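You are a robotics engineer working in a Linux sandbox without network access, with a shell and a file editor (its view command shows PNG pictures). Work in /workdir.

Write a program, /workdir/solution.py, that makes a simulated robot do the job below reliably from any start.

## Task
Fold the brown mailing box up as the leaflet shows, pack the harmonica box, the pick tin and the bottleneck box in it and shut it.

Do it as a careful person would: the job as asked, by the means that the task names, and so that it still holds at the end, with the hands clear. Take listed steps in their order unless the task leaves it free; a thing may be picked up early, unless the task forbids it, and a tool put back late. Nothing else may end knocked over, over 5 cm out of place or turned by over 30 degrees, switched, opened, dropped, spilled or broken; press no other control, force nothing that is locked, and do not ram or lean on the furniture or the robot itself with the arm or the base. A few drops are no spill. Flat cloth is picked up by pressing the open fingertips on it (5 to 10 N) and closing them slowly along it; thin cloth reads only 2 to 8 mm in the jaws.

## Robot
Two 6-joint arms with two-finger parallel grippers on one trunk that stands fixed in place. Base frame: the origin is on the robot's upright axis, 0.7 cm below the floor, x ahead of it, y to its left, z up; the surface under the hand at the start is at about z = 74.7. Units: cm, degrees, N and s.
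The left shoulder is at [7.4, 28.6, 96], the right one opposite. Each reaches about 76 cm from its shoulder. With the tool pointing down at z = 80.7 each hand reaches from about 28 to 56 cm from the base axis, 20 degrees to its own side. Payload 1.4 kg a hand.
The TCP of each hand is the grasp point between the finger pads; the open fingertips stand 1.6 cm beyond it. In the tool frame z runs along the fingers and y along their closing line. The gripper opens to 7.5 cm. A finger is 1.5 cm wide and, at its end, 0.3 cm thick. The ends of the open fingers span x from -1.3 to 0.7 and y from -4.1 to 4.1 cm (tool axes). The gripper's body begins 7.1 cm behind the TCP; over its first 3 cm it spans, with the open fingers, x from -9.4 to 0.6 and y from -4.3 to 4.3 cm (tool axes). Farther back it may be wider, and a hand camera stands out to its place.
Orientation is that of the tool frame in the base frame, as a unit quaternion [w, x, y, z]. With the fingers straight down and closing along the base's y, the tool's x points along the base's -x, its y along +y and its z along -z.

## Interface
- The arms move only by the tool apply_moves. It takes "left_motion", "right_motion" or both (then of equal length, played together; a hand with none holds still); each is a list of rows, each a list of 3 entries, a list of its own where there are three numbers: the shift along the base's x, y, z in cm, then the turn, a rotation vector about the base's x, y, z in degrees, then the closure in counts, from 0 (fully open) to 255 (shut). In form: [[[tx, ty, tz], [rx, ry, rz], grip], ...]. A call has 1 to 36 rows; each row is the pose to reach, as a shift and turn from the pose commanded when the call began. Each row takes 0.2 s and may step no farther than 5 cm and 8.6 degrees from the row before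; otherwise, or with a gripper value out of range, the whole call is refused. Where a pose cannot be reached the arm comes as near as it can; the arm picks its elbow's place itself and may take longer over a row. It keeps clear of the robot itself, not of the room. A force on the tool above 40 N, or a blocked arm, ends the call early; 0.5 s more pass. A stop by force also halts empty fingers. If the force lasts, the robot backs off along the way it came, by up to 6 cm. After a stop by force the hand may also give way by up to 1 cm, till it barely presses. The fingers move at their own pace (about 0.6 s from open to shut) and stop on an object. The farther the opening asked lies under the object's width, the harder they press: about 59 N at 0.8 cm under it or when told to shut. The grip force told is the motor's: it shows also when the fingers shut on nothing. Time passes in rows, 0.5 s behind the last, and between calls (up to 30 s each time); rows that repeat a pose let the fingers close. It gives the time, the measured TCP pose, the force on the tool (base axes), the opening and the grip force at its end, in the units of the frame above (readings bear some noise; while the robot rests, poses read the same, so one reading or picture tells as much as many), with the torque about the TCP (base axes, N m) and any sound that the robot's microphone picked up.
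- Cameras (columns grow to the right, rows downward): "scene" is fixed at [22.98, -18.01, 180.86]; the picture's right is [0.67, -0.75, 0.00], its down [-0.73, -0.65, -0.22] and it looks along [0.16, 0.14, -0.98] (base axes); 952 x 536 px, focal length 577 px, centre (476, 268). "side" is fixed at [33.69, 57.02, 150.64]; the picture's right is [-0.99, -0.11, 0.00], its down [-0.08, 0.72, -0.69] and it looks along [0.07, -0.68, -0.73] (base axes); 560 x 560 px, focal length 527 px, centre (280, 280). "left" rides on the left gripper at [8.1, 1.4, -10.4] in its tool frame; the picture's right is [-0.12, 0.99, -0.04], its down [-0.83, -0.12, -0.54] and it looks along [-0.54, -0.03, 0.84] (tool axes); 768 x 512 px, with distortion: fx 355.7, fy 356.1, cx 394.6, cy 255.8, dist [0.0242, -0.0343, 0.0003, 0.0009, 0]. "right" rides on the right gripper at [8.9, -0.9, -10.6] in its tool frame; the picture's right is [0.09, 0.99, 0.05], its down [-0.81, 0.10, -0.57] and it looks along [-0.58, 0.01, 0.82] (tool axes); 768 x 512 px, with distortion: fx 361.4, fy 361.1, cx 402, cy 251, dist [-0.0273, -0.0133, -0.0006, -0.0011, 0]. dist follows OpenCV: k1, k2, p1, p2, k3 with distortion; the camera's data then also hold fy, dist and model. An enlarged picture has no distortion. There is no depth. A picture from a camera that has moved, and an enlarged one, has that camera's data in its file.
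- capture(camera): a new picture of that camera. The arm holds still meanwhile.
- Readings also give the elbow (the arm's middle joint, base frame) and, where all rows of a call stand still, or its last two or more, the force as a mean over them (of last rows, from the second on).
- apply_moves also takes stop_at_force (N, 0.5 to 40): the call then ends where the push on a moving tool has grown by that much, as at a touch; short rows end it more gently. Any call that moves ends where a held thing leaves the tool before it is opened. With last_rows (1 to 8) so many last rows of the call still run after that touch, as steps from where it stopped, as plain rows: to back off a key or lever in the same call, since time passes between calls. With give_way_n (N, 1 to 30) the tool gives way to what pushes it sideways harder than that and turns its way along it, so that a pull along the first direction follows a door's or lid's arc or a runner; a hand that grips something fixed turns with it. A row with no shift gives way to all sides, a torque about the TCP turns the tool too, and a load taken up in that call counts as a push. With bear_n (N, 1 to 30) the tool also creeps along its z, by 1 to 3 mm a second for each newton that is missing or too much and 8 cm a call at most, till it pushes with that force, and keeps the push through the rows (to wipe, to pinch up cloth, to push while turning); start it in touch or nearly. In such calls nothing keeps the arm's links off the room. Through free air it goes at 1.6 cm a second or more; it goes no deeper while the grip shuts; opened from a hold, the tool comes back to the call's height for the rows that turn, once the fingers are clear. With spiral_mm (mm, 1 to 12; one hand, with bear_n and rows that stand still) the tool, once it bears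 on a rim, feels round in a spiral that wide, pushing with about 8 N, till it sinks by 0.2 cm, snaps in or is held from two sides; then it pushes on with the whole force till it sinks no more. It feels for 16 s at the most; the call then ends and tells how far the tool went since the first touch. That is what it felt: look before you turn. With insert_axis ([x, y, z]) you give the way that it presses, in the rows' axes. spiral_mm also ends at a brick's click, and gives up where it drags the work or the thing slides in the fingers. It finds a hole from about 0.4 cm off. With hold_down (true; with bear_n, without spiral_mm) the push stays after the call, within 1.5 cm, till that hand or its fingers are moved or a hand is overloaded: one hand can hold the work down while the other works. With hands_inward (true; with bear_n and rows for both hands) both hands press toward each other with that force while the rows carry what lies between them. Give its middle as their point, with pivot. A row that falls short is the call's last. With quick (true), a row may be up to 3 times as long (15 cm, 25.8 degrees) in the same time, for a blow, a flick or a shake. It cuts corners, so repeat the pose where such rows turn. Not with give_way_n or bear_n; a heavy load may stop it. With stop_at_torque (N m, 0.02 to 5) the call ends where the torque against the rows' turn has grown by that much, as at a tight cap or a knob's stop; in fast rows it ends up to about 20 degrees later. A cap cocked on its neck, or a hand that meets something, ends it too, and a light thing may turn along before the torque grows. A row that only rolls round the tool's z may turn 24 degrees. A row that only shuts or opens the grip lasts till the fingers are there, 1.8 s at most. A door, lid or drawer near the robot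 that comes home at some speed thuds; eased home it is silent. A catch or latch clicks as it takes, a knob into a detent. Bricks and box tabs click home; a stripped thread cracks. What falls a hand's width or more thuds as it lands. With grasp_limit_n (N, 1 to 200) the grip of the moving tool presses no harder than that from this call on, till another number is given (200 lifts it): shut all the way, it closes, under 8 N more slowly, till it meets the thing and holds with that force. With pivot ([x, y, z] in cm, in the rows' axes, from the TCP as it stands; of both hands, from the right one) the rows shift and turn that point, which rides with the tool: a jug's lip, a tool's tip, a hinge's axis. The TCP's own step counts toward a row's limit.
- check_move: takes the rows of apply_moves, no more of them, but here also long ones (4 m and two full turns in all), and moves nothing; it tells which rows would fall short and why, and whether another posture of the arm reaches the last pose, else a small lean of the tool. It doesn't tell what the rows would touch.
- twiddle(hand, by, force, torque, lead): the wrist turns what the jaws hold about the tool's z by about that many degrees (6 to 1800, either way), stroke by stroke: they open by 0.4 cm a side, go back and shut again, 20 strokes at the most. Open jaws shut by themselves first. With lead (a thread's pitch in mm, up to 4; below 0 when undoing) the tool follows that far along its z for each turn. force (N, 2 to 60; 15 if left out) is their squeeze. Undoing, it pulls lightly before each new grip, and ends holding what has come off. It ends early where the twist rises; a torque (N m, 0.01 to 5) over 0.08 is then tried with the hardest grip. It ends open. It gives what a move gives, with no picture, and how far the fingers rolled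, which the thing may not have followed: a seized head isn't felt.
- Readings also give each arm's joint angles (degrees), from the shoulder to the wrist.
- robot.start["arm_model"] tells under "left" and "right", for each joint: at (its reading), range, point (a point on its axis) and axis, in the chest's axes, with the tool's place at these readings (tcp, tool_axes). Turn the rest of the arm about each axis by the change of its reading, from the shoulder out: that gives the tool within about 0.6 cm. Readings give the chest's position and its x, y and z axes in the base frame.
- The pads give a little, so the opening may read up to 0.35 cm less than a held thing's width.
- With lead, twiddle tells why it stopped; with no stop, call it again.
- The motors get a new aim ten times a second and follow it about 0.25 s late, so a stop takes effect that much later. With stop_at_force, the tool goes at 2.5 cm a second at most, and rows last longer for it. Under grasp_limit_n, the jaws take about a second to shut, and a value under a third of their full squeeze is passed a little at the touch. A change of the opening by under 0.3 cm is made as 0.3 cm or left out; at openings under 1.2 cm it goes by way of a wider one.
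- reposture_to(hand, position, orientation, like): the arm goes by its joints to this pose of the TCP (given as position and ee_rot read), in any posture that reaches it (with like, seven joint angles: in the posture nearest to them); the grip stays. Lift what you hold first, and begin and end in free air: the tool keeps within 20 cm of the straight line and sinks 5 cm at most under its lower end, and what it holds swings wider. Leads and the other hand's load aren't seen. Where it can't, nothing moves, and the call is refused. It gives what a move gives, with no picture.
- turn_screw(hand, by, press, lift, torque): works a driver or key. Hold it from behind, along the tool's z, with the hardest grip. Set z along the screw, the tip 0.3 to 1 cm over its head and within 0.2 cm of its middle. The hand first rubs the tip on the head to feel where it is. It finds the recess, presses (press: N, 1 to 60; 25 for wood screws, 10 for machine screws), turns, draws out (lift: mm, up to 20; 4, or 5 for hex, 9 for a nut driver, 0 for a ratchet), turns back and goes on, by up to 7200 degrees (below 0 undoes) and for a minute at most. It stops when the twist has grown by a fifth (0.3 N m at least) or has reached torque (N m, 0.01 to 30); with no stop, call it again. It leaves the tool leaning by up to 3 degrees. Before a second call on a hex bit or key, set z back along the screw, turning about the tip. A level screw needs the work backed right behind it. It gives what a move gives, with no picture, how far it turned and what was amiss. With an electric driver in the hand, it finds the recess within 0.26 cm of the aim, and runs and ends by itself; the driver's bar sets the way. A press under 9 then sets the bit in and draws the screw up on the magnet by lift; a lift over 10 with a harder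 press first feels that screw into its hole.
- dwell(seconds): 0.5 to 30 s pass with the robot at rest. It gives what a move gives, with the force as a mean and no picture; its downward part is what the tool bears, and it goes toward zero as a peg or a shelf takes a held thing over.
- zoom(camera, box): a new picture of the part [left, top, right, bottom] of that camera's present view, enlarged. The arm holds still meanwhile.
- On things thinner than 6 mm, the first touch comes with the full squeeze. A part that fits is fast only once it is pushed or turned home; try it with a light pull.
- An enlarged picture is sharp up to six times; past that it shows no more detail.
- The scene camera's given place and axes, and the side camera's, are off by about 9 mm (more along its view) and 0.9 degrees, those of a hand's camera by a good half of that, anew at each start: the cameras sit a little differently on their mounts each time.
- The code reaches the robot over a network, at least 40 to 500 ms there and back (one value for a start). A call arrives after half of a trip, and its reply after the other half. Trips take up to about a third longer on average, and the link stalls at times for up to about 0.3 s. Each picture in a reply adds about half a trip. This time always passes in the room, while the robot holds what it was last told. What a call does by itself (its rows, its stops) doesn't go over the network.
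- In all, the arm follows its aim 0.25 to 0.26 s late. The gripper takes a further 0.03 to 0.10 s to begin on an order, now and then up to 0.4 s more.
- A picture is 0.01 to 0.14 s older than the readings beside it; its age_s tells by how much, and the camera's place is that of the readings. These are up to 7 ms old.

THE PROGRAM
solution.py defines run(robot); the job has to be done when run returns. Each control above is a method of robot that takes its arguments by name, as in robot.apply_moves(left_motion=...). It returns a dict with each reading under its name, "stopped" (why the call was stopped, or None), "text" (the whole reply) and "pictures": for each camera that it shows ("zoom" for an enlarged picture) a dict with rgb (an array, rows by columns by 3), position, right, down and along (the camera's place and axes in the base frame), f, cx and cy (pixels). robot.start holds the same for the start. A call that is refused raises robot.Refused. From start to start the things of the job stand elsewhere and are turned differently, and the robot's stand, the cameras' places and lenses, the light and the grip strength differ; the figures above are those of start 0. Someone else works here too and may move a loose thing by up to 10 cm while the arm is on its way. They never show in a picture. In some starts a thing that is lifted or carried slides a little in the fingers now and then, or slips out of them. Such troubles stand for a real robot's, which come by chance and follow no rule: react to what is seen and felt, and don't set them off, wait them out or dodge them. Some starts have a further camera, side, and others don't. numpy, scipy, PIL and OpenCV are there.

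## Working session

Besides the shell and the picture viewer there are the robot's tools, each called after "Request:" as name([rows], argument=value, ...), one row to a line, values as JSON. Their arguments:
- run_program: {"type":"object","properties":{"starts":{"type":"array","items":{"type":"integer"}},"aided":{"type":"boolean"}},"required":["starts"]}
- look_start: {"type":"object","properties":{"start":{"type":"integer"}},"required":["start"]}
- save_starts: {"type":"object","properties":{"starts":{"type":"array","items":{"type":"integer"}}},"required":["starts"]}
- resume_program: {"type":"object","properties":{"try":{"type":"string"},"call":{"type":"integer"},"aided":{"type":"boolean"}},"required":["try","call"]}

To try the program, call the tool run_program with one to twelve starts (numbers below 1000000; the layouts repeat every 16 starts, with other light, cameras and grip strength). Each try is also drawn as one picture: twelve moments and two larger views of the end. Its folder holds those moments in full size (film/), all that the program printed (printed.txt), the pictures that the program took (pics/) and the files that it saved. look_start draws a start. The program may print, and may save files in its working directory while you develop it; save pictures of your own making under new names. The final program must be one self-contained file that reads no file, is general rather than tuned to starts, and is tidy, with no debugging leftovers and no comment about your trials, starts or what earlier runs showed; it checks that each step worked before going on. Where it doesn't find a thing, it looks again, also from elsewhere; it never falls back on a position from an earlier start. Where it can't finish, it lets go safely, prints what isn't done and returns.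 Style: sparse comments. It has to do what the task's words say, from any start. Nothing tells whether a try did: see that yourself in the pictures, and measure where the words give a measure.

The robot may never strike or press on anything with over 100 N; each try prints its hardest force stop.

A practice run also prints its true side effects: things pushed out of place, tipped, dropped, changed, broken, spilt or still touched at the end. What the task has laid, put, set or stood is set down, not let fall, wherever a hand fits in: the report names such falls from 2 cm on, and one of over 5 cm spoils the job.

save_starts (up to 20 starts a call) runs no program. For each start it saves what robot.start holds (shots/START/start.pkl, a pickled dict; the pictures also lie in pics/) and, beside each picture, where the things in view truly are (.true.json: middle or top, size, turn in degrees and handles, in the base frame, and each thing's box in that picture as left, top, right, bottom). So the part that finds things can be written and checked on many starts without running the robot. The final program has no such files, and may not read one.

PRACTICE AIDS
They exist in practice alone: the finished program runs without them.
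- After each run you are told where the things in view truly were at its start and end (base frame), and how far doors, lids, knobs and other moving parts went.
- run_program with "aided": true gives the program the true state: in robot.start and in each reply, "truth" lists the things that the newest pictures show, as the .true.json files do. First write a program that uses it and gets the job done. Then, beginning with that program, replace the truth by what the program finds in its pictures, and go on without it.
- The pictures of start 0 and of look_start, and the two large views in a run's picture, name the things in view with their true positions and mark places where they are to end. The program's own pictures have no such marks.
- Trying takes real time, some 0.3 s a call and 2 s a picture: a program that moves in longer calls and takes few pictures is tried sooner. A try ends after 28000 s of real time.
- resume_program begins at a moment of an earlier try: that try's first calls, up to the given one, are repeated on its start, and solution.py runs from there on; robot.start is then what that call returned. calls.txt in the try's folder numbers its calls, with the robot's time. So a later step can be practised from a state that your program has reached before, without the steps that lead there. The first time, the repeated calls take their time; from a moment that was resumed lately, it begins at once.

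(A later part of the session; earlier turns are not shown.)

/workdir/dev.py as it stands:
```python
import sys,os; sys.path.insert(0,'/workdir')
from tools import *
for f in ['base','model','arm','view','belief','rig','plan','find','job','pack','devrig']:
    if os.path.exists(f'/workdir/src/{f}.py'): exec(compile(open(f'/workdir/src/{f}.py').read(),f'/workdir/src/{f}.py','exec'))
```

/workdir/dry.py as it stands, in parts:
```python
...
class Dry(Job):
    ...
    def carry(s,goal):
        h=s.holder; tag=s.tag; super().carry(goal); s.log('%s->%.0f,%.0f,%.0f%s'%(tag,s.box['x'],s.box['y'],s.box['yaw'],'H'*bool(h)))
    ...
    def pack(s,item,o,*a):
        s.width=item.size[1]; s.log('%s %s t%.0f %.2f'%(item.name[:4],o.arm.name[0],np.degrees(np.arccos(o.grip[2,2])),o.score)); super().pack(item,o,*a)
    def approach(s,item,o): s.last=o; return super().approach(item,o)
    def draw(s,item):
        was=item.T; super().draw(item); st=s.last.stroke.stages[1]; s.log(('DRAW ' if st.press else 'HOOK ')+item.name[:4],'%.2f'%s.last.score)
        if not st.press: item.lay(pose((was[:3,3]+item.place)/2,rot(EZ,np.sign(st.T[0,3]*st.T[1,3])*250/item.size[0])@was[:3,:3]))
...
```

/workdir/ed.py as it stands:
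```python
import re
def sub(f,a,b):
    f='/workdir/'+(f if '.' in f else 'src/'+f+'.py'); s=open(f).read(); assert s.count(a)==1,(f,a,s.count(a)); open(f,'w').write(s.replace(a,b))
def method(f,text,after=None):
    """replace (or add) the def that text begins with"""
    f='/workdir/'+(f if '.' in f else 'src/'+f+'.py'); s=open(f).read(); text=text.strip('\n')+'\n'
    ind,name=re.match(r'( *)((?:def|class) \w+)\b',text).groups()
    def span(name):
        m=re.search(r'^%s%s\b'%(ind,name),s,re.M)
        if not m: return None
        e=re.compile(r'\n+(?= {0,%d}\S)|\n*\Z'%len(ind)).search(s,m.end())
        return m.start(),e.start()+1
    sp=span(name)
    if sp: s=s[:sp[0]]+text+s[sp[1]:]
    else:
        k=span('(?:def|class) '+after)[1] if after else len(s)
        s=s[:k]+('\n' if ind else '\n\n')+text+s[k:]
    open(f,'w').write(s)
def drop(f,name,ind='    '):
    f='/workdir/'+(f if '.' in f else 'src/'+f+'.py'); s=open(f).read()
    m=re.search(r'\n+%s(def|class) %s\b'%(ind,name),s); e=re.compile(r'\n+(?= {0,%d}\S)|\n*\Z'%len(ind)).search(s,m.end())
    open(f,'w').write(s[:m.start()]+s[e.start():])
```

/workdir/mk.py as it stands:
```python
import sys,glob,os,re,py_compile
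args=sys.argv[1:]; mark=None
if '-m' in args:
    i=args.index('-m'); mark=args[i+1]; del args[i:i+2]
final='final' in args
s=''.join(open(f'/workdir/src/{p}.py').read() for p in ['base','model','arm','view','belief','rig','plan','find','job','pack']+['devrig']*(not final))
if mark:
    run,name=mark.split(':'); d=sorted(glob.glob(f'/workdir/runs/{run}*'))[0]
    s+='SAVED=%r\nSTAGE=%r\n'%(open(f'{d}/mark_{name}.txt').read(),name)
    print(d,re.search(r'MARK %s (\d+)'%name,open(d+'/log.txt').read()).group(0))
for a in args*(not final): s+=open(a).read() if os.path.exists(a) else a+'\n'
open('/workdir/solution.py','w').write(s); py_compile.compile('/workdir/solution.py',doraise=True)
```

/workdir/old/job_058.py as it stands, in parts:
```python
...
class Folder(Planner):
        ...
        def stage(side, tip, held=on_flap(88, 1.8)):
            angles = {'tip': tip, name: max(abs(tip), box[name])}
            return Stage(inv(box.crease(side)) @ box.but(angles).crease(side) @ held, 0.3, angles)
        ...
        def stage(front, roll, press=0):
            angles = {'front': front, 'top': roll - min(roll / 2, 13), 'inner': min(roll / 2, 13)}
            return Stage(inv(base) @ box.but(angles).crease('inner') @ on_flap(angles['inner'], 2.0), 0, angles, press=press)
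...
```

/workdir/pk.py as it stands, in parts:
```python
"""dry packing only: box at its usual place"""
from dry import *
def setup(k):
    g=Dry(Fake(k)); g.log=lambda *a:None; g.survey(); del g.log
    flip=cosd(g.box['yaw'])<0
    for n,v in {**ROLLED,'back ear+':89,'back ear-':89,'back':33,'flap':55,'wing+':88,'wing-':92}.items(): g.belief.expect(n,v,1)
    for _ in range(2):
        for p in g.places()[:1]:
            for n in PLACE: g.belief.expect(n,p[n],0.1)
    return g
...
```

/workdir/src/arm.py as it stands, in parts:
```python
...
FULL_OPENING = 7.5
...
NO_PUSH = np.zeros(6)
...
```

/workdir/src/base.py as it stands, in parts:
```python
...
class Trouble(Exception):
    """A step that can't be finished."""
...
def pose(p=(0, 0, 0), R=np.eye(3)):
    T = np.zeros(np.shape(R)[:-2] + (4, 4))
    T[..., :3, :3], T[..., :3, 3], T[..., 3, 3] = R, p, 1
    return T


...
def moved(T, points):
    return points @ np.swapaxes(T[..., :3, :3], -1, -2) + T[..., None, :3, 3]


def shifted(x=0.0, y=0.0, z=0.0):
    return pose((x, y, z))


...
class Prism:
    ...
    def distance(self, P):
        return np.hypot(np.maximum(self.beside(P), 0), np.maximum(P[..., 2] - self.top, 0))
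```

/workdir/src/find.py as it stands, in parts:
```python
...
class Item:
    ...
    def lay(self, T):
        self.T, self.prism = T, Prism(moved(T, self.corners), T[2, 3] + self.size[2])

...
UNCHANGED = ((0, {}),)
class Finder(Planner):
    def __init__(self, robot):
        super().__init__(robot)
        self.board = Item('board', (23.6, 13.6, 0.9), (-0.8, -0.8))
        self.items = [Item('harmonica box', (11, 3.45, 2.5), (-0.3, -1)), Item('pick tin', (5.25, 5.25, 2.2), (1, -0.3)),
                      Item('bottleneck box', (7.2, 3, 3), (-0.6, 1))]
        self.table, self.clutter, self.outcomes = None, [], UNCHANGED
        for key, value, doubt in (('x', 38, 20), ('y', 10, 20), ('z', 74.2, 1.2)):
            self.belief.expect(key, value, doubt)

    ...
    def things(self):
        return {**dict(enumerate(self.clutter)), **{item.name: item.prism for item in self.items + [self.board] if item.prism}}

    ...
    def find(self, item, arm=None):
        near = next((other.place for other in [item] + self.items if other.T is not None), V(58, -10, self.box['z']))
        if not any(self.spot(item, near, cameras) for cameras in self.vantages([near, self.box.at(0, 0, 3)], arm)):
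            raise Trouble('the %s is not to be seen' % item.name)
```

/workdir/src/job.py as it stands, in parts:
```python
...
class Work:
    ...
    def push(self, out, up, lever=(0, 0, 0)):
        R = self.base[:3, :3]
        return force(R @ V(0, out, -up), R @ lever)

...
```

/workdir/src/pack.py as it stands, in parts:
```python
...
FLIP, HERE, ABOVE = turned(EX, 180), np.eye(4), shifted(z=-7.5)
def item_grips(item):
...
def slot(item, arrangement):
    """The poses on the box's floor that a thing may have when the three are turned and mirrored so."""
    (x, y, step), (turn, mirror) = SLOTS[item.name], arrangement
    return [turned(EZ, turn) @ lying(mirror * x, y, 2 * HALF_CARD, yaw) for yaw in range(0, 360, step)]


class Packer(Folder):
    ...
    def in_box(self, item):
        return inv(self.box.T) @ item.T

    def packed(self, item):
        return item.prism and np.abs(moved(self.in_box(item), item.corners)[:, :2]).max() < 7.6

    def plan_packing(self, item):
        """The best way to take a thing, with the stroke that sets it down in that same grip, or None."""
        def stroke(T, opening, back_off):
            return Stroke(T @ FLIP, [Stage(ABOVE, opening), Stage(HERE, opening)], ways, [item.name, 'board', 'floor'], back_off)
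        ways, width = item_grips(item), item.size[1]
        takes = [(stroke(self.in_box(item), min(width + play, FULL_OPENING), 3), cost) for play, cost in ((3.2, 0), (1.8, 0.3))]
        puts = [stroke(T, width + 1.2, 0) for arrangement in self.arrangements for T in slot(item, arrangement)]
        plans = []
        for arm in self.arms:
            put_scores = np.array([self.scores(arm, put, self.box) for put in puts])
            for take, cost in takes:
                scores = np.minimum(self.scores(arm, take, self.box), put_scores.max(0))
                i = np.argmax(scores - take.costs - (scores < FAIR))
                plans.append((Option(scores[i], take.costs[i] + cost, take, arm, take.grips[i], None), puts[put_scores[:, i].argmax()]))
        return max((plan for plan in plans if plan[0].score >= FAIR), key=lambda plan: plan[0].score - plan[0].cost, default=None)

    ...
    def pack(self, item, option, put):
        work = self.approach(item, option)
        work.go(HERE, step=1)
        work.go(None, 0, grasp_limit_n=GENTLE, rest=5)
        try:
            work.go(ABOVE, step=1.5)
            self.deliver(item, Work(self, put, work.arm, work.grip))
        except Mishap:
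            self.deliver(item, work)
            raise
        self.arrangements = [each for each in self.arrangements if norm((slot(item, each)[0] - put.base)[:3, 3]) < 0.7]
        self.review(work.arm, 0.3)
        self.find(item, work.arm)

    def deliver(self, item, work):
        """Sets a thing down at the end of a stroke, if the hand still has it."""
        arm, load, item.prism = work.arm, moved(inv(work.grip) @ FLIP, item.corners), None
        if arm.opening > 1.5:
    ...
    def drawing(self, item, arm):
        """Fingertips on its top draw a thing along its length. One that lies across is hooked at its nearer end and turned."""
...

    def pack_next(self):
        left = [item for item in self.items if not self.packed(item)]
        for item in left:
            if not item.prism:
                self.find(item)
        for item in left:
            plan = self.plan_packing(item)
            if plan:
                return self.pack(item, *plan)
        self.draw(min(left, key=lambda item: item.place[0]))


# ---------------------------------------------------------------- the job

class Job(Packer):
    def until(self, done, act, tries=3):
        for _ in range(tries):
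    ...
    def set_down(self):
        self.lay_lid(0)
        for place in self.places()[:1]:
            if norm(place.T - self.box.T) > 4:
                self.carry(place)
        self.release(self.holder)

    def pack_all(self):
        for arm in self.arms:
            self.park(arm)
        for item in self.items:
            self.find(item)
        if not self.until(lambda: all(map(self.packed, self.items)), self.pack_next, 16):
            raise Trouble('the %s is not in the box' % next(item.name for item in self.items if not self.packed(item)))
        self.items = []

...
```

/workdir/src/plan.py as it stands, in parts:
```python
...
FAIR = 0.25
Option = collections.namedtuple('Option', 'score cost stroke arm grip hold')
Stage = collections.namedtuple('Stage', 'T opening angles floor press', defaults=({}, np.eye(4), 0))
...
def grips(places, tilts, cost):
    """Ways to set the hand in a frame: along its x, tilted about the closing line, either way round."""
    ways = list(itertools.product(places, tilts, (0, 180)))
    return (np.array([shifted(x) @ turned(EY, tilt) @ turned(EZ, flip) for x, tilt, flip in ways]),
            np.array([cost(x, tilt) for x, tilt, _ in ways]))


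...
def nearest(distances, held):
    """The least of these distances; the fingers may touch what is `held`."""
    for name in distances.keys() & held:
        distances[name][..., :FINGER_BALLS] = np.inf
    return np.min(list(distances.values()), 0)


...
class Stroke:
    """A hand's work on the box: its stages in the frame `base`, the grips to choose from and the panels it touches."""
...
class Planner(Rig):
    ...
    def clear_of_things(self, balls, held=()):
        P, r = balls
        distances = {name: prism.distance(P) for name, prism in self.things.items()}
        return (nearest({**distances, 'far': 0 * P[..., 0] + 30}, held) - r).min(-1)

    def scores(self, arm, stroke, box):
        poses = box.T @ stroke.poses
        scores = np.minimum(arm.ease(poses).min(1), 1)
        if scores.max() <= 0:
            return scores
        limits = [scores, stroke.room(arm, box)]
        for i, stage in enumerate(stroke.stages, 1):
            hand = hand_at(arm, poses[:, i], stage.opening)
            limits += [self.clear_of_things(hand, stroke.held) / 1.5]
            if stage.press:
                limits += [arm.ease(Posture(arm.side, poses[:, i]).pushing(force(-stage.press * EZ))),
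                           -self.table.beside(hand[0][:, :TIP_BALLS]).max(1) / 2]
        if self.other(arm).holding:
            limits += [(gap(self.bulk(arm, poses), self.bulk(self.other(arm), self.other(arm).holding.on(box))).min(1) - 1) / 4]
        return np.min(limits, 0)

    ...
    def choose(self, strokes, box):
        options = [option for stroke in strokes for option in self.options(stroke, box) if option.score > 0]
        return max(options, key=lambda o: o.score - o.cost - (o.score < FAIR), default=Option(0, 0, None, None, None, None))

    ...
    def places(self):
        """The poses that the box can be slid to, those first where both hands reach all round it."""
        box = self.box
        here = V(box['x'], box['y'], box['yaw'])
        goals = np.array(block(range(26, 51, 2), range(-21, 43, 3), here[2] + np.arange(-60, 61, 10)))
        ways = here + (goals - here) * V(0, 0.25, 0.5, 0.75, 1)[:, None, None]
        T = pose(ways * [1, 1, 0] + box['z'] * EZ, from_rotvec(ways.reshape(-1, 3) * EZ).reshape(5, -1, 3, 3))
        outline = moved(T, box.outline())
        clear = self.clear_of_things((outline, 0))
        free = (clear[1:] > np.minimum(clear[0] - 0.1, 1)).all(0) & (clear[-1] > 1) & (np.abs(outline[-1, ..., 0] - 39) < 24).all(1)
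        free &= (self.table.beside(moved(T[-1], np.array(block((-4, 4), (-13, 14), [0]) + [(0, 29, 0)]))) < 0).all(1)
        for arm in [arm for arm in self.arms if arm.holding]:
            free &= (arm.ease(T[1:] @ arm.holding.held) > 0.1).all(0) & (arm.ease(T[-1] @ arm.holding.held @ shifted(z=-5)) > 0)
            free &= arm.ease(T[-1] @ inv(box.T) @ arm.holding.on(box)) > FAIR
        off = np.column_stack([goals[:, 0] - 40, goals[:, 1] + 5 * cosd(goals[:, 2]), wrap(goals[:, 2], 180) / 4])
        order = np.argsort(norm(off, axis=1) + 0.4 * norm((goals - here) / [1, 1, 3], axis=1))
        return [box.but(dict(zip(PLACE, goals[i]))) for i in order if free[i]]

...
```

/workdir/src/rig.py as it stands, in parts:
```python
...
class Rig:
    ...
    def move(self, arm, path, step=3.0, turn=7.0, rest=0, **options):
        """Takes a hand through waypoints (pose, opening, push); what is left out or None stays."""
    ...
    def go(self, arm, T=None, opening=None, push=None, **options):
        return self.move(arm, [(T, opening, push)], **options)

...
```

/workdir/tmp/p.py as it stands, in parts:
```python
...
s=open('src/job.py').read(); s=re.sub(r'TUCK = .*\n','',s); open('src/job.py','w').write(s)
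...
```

View /workdir/tmp/v.png

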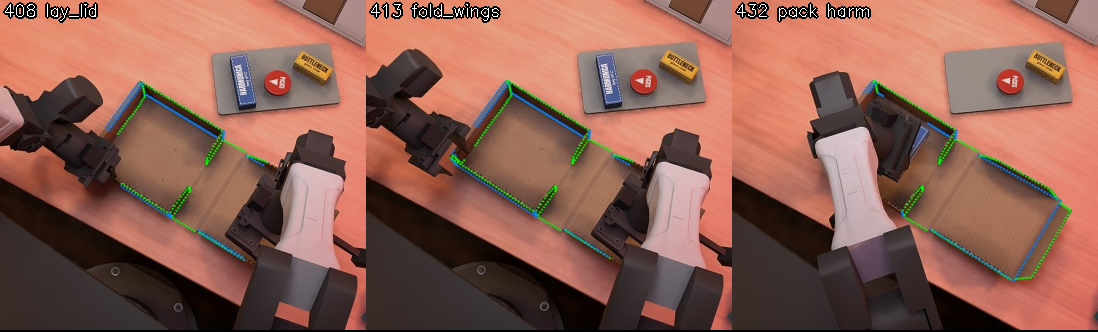

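```bash
cd /workdir && sed -i 's/^from dry import \*/from u import topview\nfrom dry import */' pk.py && ./py pk.py -v 0 10 | cut -c1-200
```

```text
== 0: cameras scene side
harmonica box [ 46.2 -37.3  75.6]
  why left x1 t-51 ease [-4.5 -5.2 -4.9] room [3.2 4.5 0.7] things [5.4 4.2 1.4] q [-65.  82.  14.  40. -28. -41.]
  why right x-2 t-10 ease [3.1 3.7 4.6] room [9.5 7.7 2.4] things [5.8 4.9 2.4] q [-16.  36.  80.  54. -12.   3.]
  left take [] put [0, 10, 12, 16, 20, 23, 30, 32, 40, 41, 50, 51]
  right take [0, 10, 12, 16, 20, 23, 30, 32, 40, 41, 50, 51] put [0, 10, 12, 16, 20, 23, 30, 32, 40, 41]
pick tin [ 47.4 -28.8  75.6]
  why left x-0 t-18 ease [-1.  -1.9 -1.7] room [-0.4 -1.5 -2.1] things [5.1 3.8 1. ] q [-56.  82.  14.  34.  -8.  -7.]
  why right x-1 t-42 ease [3.9 4.  4. ] room [5.1 2.4 1.6] things [5.8 4.1 1.2] q [-14.  22. 109.  32. -43. -66.]
  left take [] put [0, 15, 30, 40, 46]
  right take [0, 15, 30, 40, 46, 51] put [0, 15, 30, 40, 46]
bottleneck box [ 53.7 -25.1  75.6]
  why left x1 t-51 ease [-0.6 -1.6 -1.3] room [ 0.2 -0.3 -1.9] things [5.5 4.1 1.1] q [-48.  82.  14.  34.   8.  22.]
  why right x0 t20 ease [0.8 1.1 1.7] room [4.9 4.7 1. ] things [5.4 3.8 0.5] q [ -8.  55.  53.  72. -23.  58.]
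  left take [] put [0, 10, 12, 16, 20, 23, 30, 32, 40, 41, 50, 51]
  right take [10, 23] put [0, 10, 12, 16, 20, 23, 30, 32, 40, 41]
harm r t10 1.00
pick r t15 0.51
HOOK bott 0.97
DRAW bott 1.00
DRAW bott 1.00
TROUBLE draw bott Trouble('no hand reaches the bottleneck box')
cpu=10
== 10: cameras scene side
harmonica box [ 59.8 -23.   75.2]
  why left x-1 t51 ease [-1.5 -2.5 -2.3] room [ 0.6 -1.4  0.8] things [5.3 4.  1. ] q [-46.  83.  14.  33.  -9. -22.]
  why right x3 t31 ease [2.7 2.3 3. ] room [1.8 1.7 2. ] things [6.4 4.9 2. ] q [ 6. 48. 70. 30.  6. 32.]
  left take [] put [0, 10, 12, 16, 20, 23, 30, 32, 40, 41, 50, 51]
  right take [23, 30, 32] put [0, 10, 12, 16, 20, 23, 30, 32, 40, 41, 50, 51]
pick tin [ 61.7 -15.2  75.2]
  why left x0 t32 ease [-0.7 -1.7 -1.5] room [4.4 3.3 0.7] things [4.9 3.9 0.5] q [-39.  82.  14.  33.  -1.  -1.]
  why right x1 t36 ease [2.  1.7 2.2] room [5.7 6.7 2.9] things [5.8 4.5 1.2] q [ 10.  53.  63.  32. -26. -35.]
  left take [] put [0, 15, 30, 40, 46]
  right take [30, 40, 46, 51] put [0, 15, 30, 40, 46]
bottleneck box [68.2 -9.4 75.2]
  why left x1 t-51 ease [-0.9 -1.9 -1.7] room [5.  3.2 0.8] things [5.9 4.9 1.4] q [-33.  82.  14.  33.  -4. -19.]
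  why right x-1 t-51 ease [1.7 0.9 1.2] room [5.4 4.7 1. ] things [5.2 4.7 0.7] q [22. 61. 54. 17. 22. 35.]
  left take [] put [0, 10, 12, 16, 20, 23, 30, 32, 40, 41, 50, 51]
  right take [51] put [0, 10, 12, 16, 20, 23, 30, 32, 40, 41, 50, 51]
harm r t32 0.98
pick r t30 0.76
bott r t51 0.31
cpu=9
```

View /workdir/tmp/v.png

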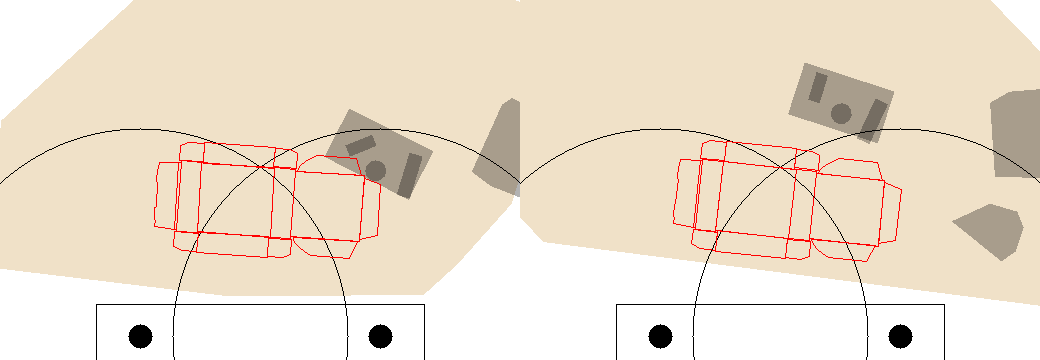

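```bash
cd /workdir && cat > tmp/e3.py <<'EOF'
from ed import *
method('plan','''    def clear_of_things(self, balls, held=(), floor=None):
        """How far balls are from the things on the table; the box's contents go with it if its floor is given a pose."""
        P, r = balls
        inside = P if floor is None else moved(self.box.T @ inv(floor), P)
        distances = {name: prism.distance(inside if name in self.contents else P) for name, prism in self.things.items()}
        return (nearest({**distances, 'far': 0 * P[..., 0] + 30}, held) - r).min(-1)
''')
sub('plan',"self.clear_of_things(hand, stroke.held) / 1.5","self.clear_of_things(hand, stroke.held, box.T @ stage.floor) / 1.5")
sub('plan',"self.clear_of_things((outline, 0))","self.clear_of_things((outline, 0), floor=T)")
sub('find',"self.table, self.clutter, self.outcomes = None, [], UNCHANGED","self.table, self.clutter, self.contents, self.outcomes = None, [], {}, UNCHANGED")
P='pack'
drop(P,'plan_packing')
method(P,'''    def plans(self, item, box):
        """The ways to take a thing while the box lies so, each with a stroke that sets it down in that same grip."""
        def stroke(T, opening, back_off, which):
            stages = [Stage(ABOVE, opening), Stage(HERE, opening)]
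            return Stroke(T @ FLIP, stages, (ways[which], costs[which]), [item.name, 'board', 'floor'], back_off)
        (ways, costs), width = item_grips(item), item.size[1]
        for arm, (play, extra) in itertools.product(self.arms, ((3.2, 0), (1.8, 0.3))):
            take = stroke(inv(box.T) @ item.T, min(width + play, FULL_OPENING), 3, ...)
            take_scores = self.scores(arm, take, box)
            good = take_scores >= FAIR
            for T in [T for each in self.arrangements for T in slot(item, each)] if good.any() else []:
                put = stroke(T, width + 1.2, 0, good)
                scores = np.minimum(self.scores(arm, put, box), take_scores[good])
                i = np.argmax(scores - put.costs - (scores < FAIR))
                if scores[i] >= FAIR:
                    yield Option(scores[i], put.costs[i] + extra, take, arm, put.grips[i], None), put
''',after='in_box')
drop(P,'packed')
method(P,'''    def unpacked(self):
        return [item for item in self.items if item.name not in self.contents]
''',after='in_box')
method(P,'''    def place_for_packing(self):
        """Where the box should lie so that most of the things can be put in, or None if no place will do."""
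        places, best, most = self.places(), None, 0
        for rank, box in enumerate(places[:30:3] + places[30::20][:60]):
            count = sum(any(self.plans(item, box)) for item in self.unpacked())
            if count > most:
                best, most = box, count
            if best and most + rank / 20 >= len(self.unpacked()):
                break
        return best
''',after='plans')
method(P,'''    def pack_next(self):
        for item in self.items:
            if item.name in self.contents:
                item.lay(self.box.T @ self.contents[item.name])
            elif not item.prism:
                self.find(item)
        for item in self.unpacked():
            plans = list(self.plans(item, self.box))
            if plans:
                return self.pack(item, *max(plans, key=lambda plan: plan[0].score - plan[0].cost))
        place = self.place_for_packing()
        if place:
            self.carry(place)
        else:
            self.draw(self.unpacked())
''')
sub(P,"""        self.find(item, work.arm)

    def deliver""","""        self.find(item, work.arm)
        if np.abs(moved(self.in_box(item), item.corners)[:, :2]).max() < 7.9:
            self.contents[item.name] = self.in_box(item)

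    def deliver""")
method(P,'''    def draw(self, items):
        """Shifts a thing that can't be taken where it lies: from the box's wall, or toward the robot."""
        options = [(self.choose([self.drawing(item, arm) for arm in self.arms], self.box), item) for item in items]
        option, item = max(options, key=lambda pair: pair[0].score - pair[1].place[0] / 100)
        if option.arm is None:
            raise Trouble('no hand reaches the %s' % item.name)
        work = self.approach(item, option)
        _, start, end = work.stroke.stages
        work.move([(start.T,), (None, None, work.push(0, -start.press)), (end.T,)], step=0.7, rest=2)
        work.go(shifted(z=-8) @ end.T, None, NO_PUSH)
        item.lay(work.base @ end.T @ inv(start.T) @ FLIP)
        self.find(item, work.arm)
''')
sub(P,"""        if not self.until(lambda: all(map(self.packed, self.items)), self.pack_next, 16):
            raise Trouble('the %s is not in the box' % next(item.name for item in self.items if not self.packed(item)))
""","""        if not self.until(lambda: not self.unpacked(), self.pack_next, 24):
            raise Trouble('the %s is not in the box' % self.unpacked()[0].name)
""")
sub(P,"""        for place in self.places()[:1]:
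            if norm(place.T - self.box.T) > 4:
                self.carry(place)
""","""        place = self.place_for_packing()
        if place and norm(place.T - self.box.T) > 1:
            self.carry(place)
""")
sub('dry.py',"""    def approach(s,item,o): s.last=o; return super().approach(item,o)
    def draw(s,item):
        was=item.T; super().draw(item); st""","""    def approach(s,item,o): s.last=o; s.it=item,item.T; return super().approach(item,o)
    def draw(s,items):
        super().draw(items); item,was=s.it; st""")
sub('pk.py',"for p in g.places()[:1]:","for p in g.places()[:1] if not _ else [g.place_for_packing() or g.box]:")
EOF
./py tmp/e3.py; cat > pp <<'EOF'
#!/bin/bash
cd /workdir; a=(); b=(); i=0; for k in "$@"; do if ((i++%2)); then b+=($k); else a+=($k); fi; done
./py pk.py "${a[@]}" > tmp/a.txt & ./py pk.py "${b[@]}" > tmp/b.txt; wait; cat tmp/a.txt tmp/b.txt | sort -k2 -n | sed 's/cameras scene side; //'
EOF
chmod +x pp; sed -i "s/| sed 's\/break/| sed 's\/cameras scene side; \/\/; s\/break/" dd; time ./pp $(seq 0 15)
```

```text
== 0: harm r t10 1.00; pick r t15 0.51; pack_all->38,6,176; bott r t20 0.67; cpu=3
== 1: harm l t32 0.85; pick r t40 0.84; bott r t23 1.00; cpu=1
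== 2: harm l t32 1.00; pick r t46 0.36; DRAW bott 1.00; bott l t41 0.85; cpu=6
== 3: harm r t16 0.45; pick l t30 0.69; bott l t20 1.00; cpu=1
== 4: harm r t20 1.00; pick r t15 0.82; bott r t10 1.00; cpu=1
== 5: harm l t40 0.33; pick r t40 0.36; bott r t30 0.97; cpu=1
== 6: pick r t40 0.98; bott r t30 1.00; HOOK harm 1.00; HOOK harm 1.00; harm r t32 0.49; cpu=8
== 7: harm l t41 0.94; bott r t51 0.56; pick l t46 0.36; cpu=1
== 8: harm r t23 0.43; pick r t30 0.63; bott r t20 1.00; cpu=1
== 9: DRAW bott 1.00; bott l t41 0.38; DRAW harm 1.00; DRAW harm 1.00; harm l t40 0.32; DRAW pick 1.00; DRAW pick 1.00; pick l t30 0.26; cpu=53
== 10: harm r t32 1.00; pick r t30 0.76; pack_all->42,-9,204; bott r t51 0.29; cpu=6
== 11: harm l t32 0.35; pick l t30 0.69; bott l t30 1.00; cpu=1
== 12: pick r t46 0.36; bott r t51 0.37; DRAW harm 1.00; harm r t51 0.30; cpu=5
== 13: DRAW harm 1.00; harm r t50 0.33; DRAW pick 1.00; pick r t46 0.36; DRAW bott 1.00; bott r t41 0.69; cpu=35
== 14: harm r t41 0.52; pick r t40 0.47; HOOK bott 1.00; bott r t41 0.56; cpu=3
== 15: harm l t32 0.78; pick r t30 0.59; bott r t23 0.89; cpu=1
real	2m40.796s
user	3m28.937s
sys	0m16.998s
```

```bash
cd /workdir && ./dd 0 10 | cut -c1-300 && python3 mk.py NOSIDE=2 && cp -r src old/src_083
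```

```text
== 0: at 35,9,156; BE+->40,6,166; BE-->32,3,176; lift_back->38,3,166; overbend W-->38,9,176H; bc W+->38,15,186H; end->40,6,176H; harm r t10 1.00; pick r t15 0.51; pack_all->42,6,166; bott r t16 0.56; t=627 cpu=17
== 10: at 39,14,164; BE-->40,3,174; bc W+->40,3,184H; end->38,6,174H; harm r t23 1.00; pick r t30 0.69; bott r t51 0.33; t=559 cpu=25
```

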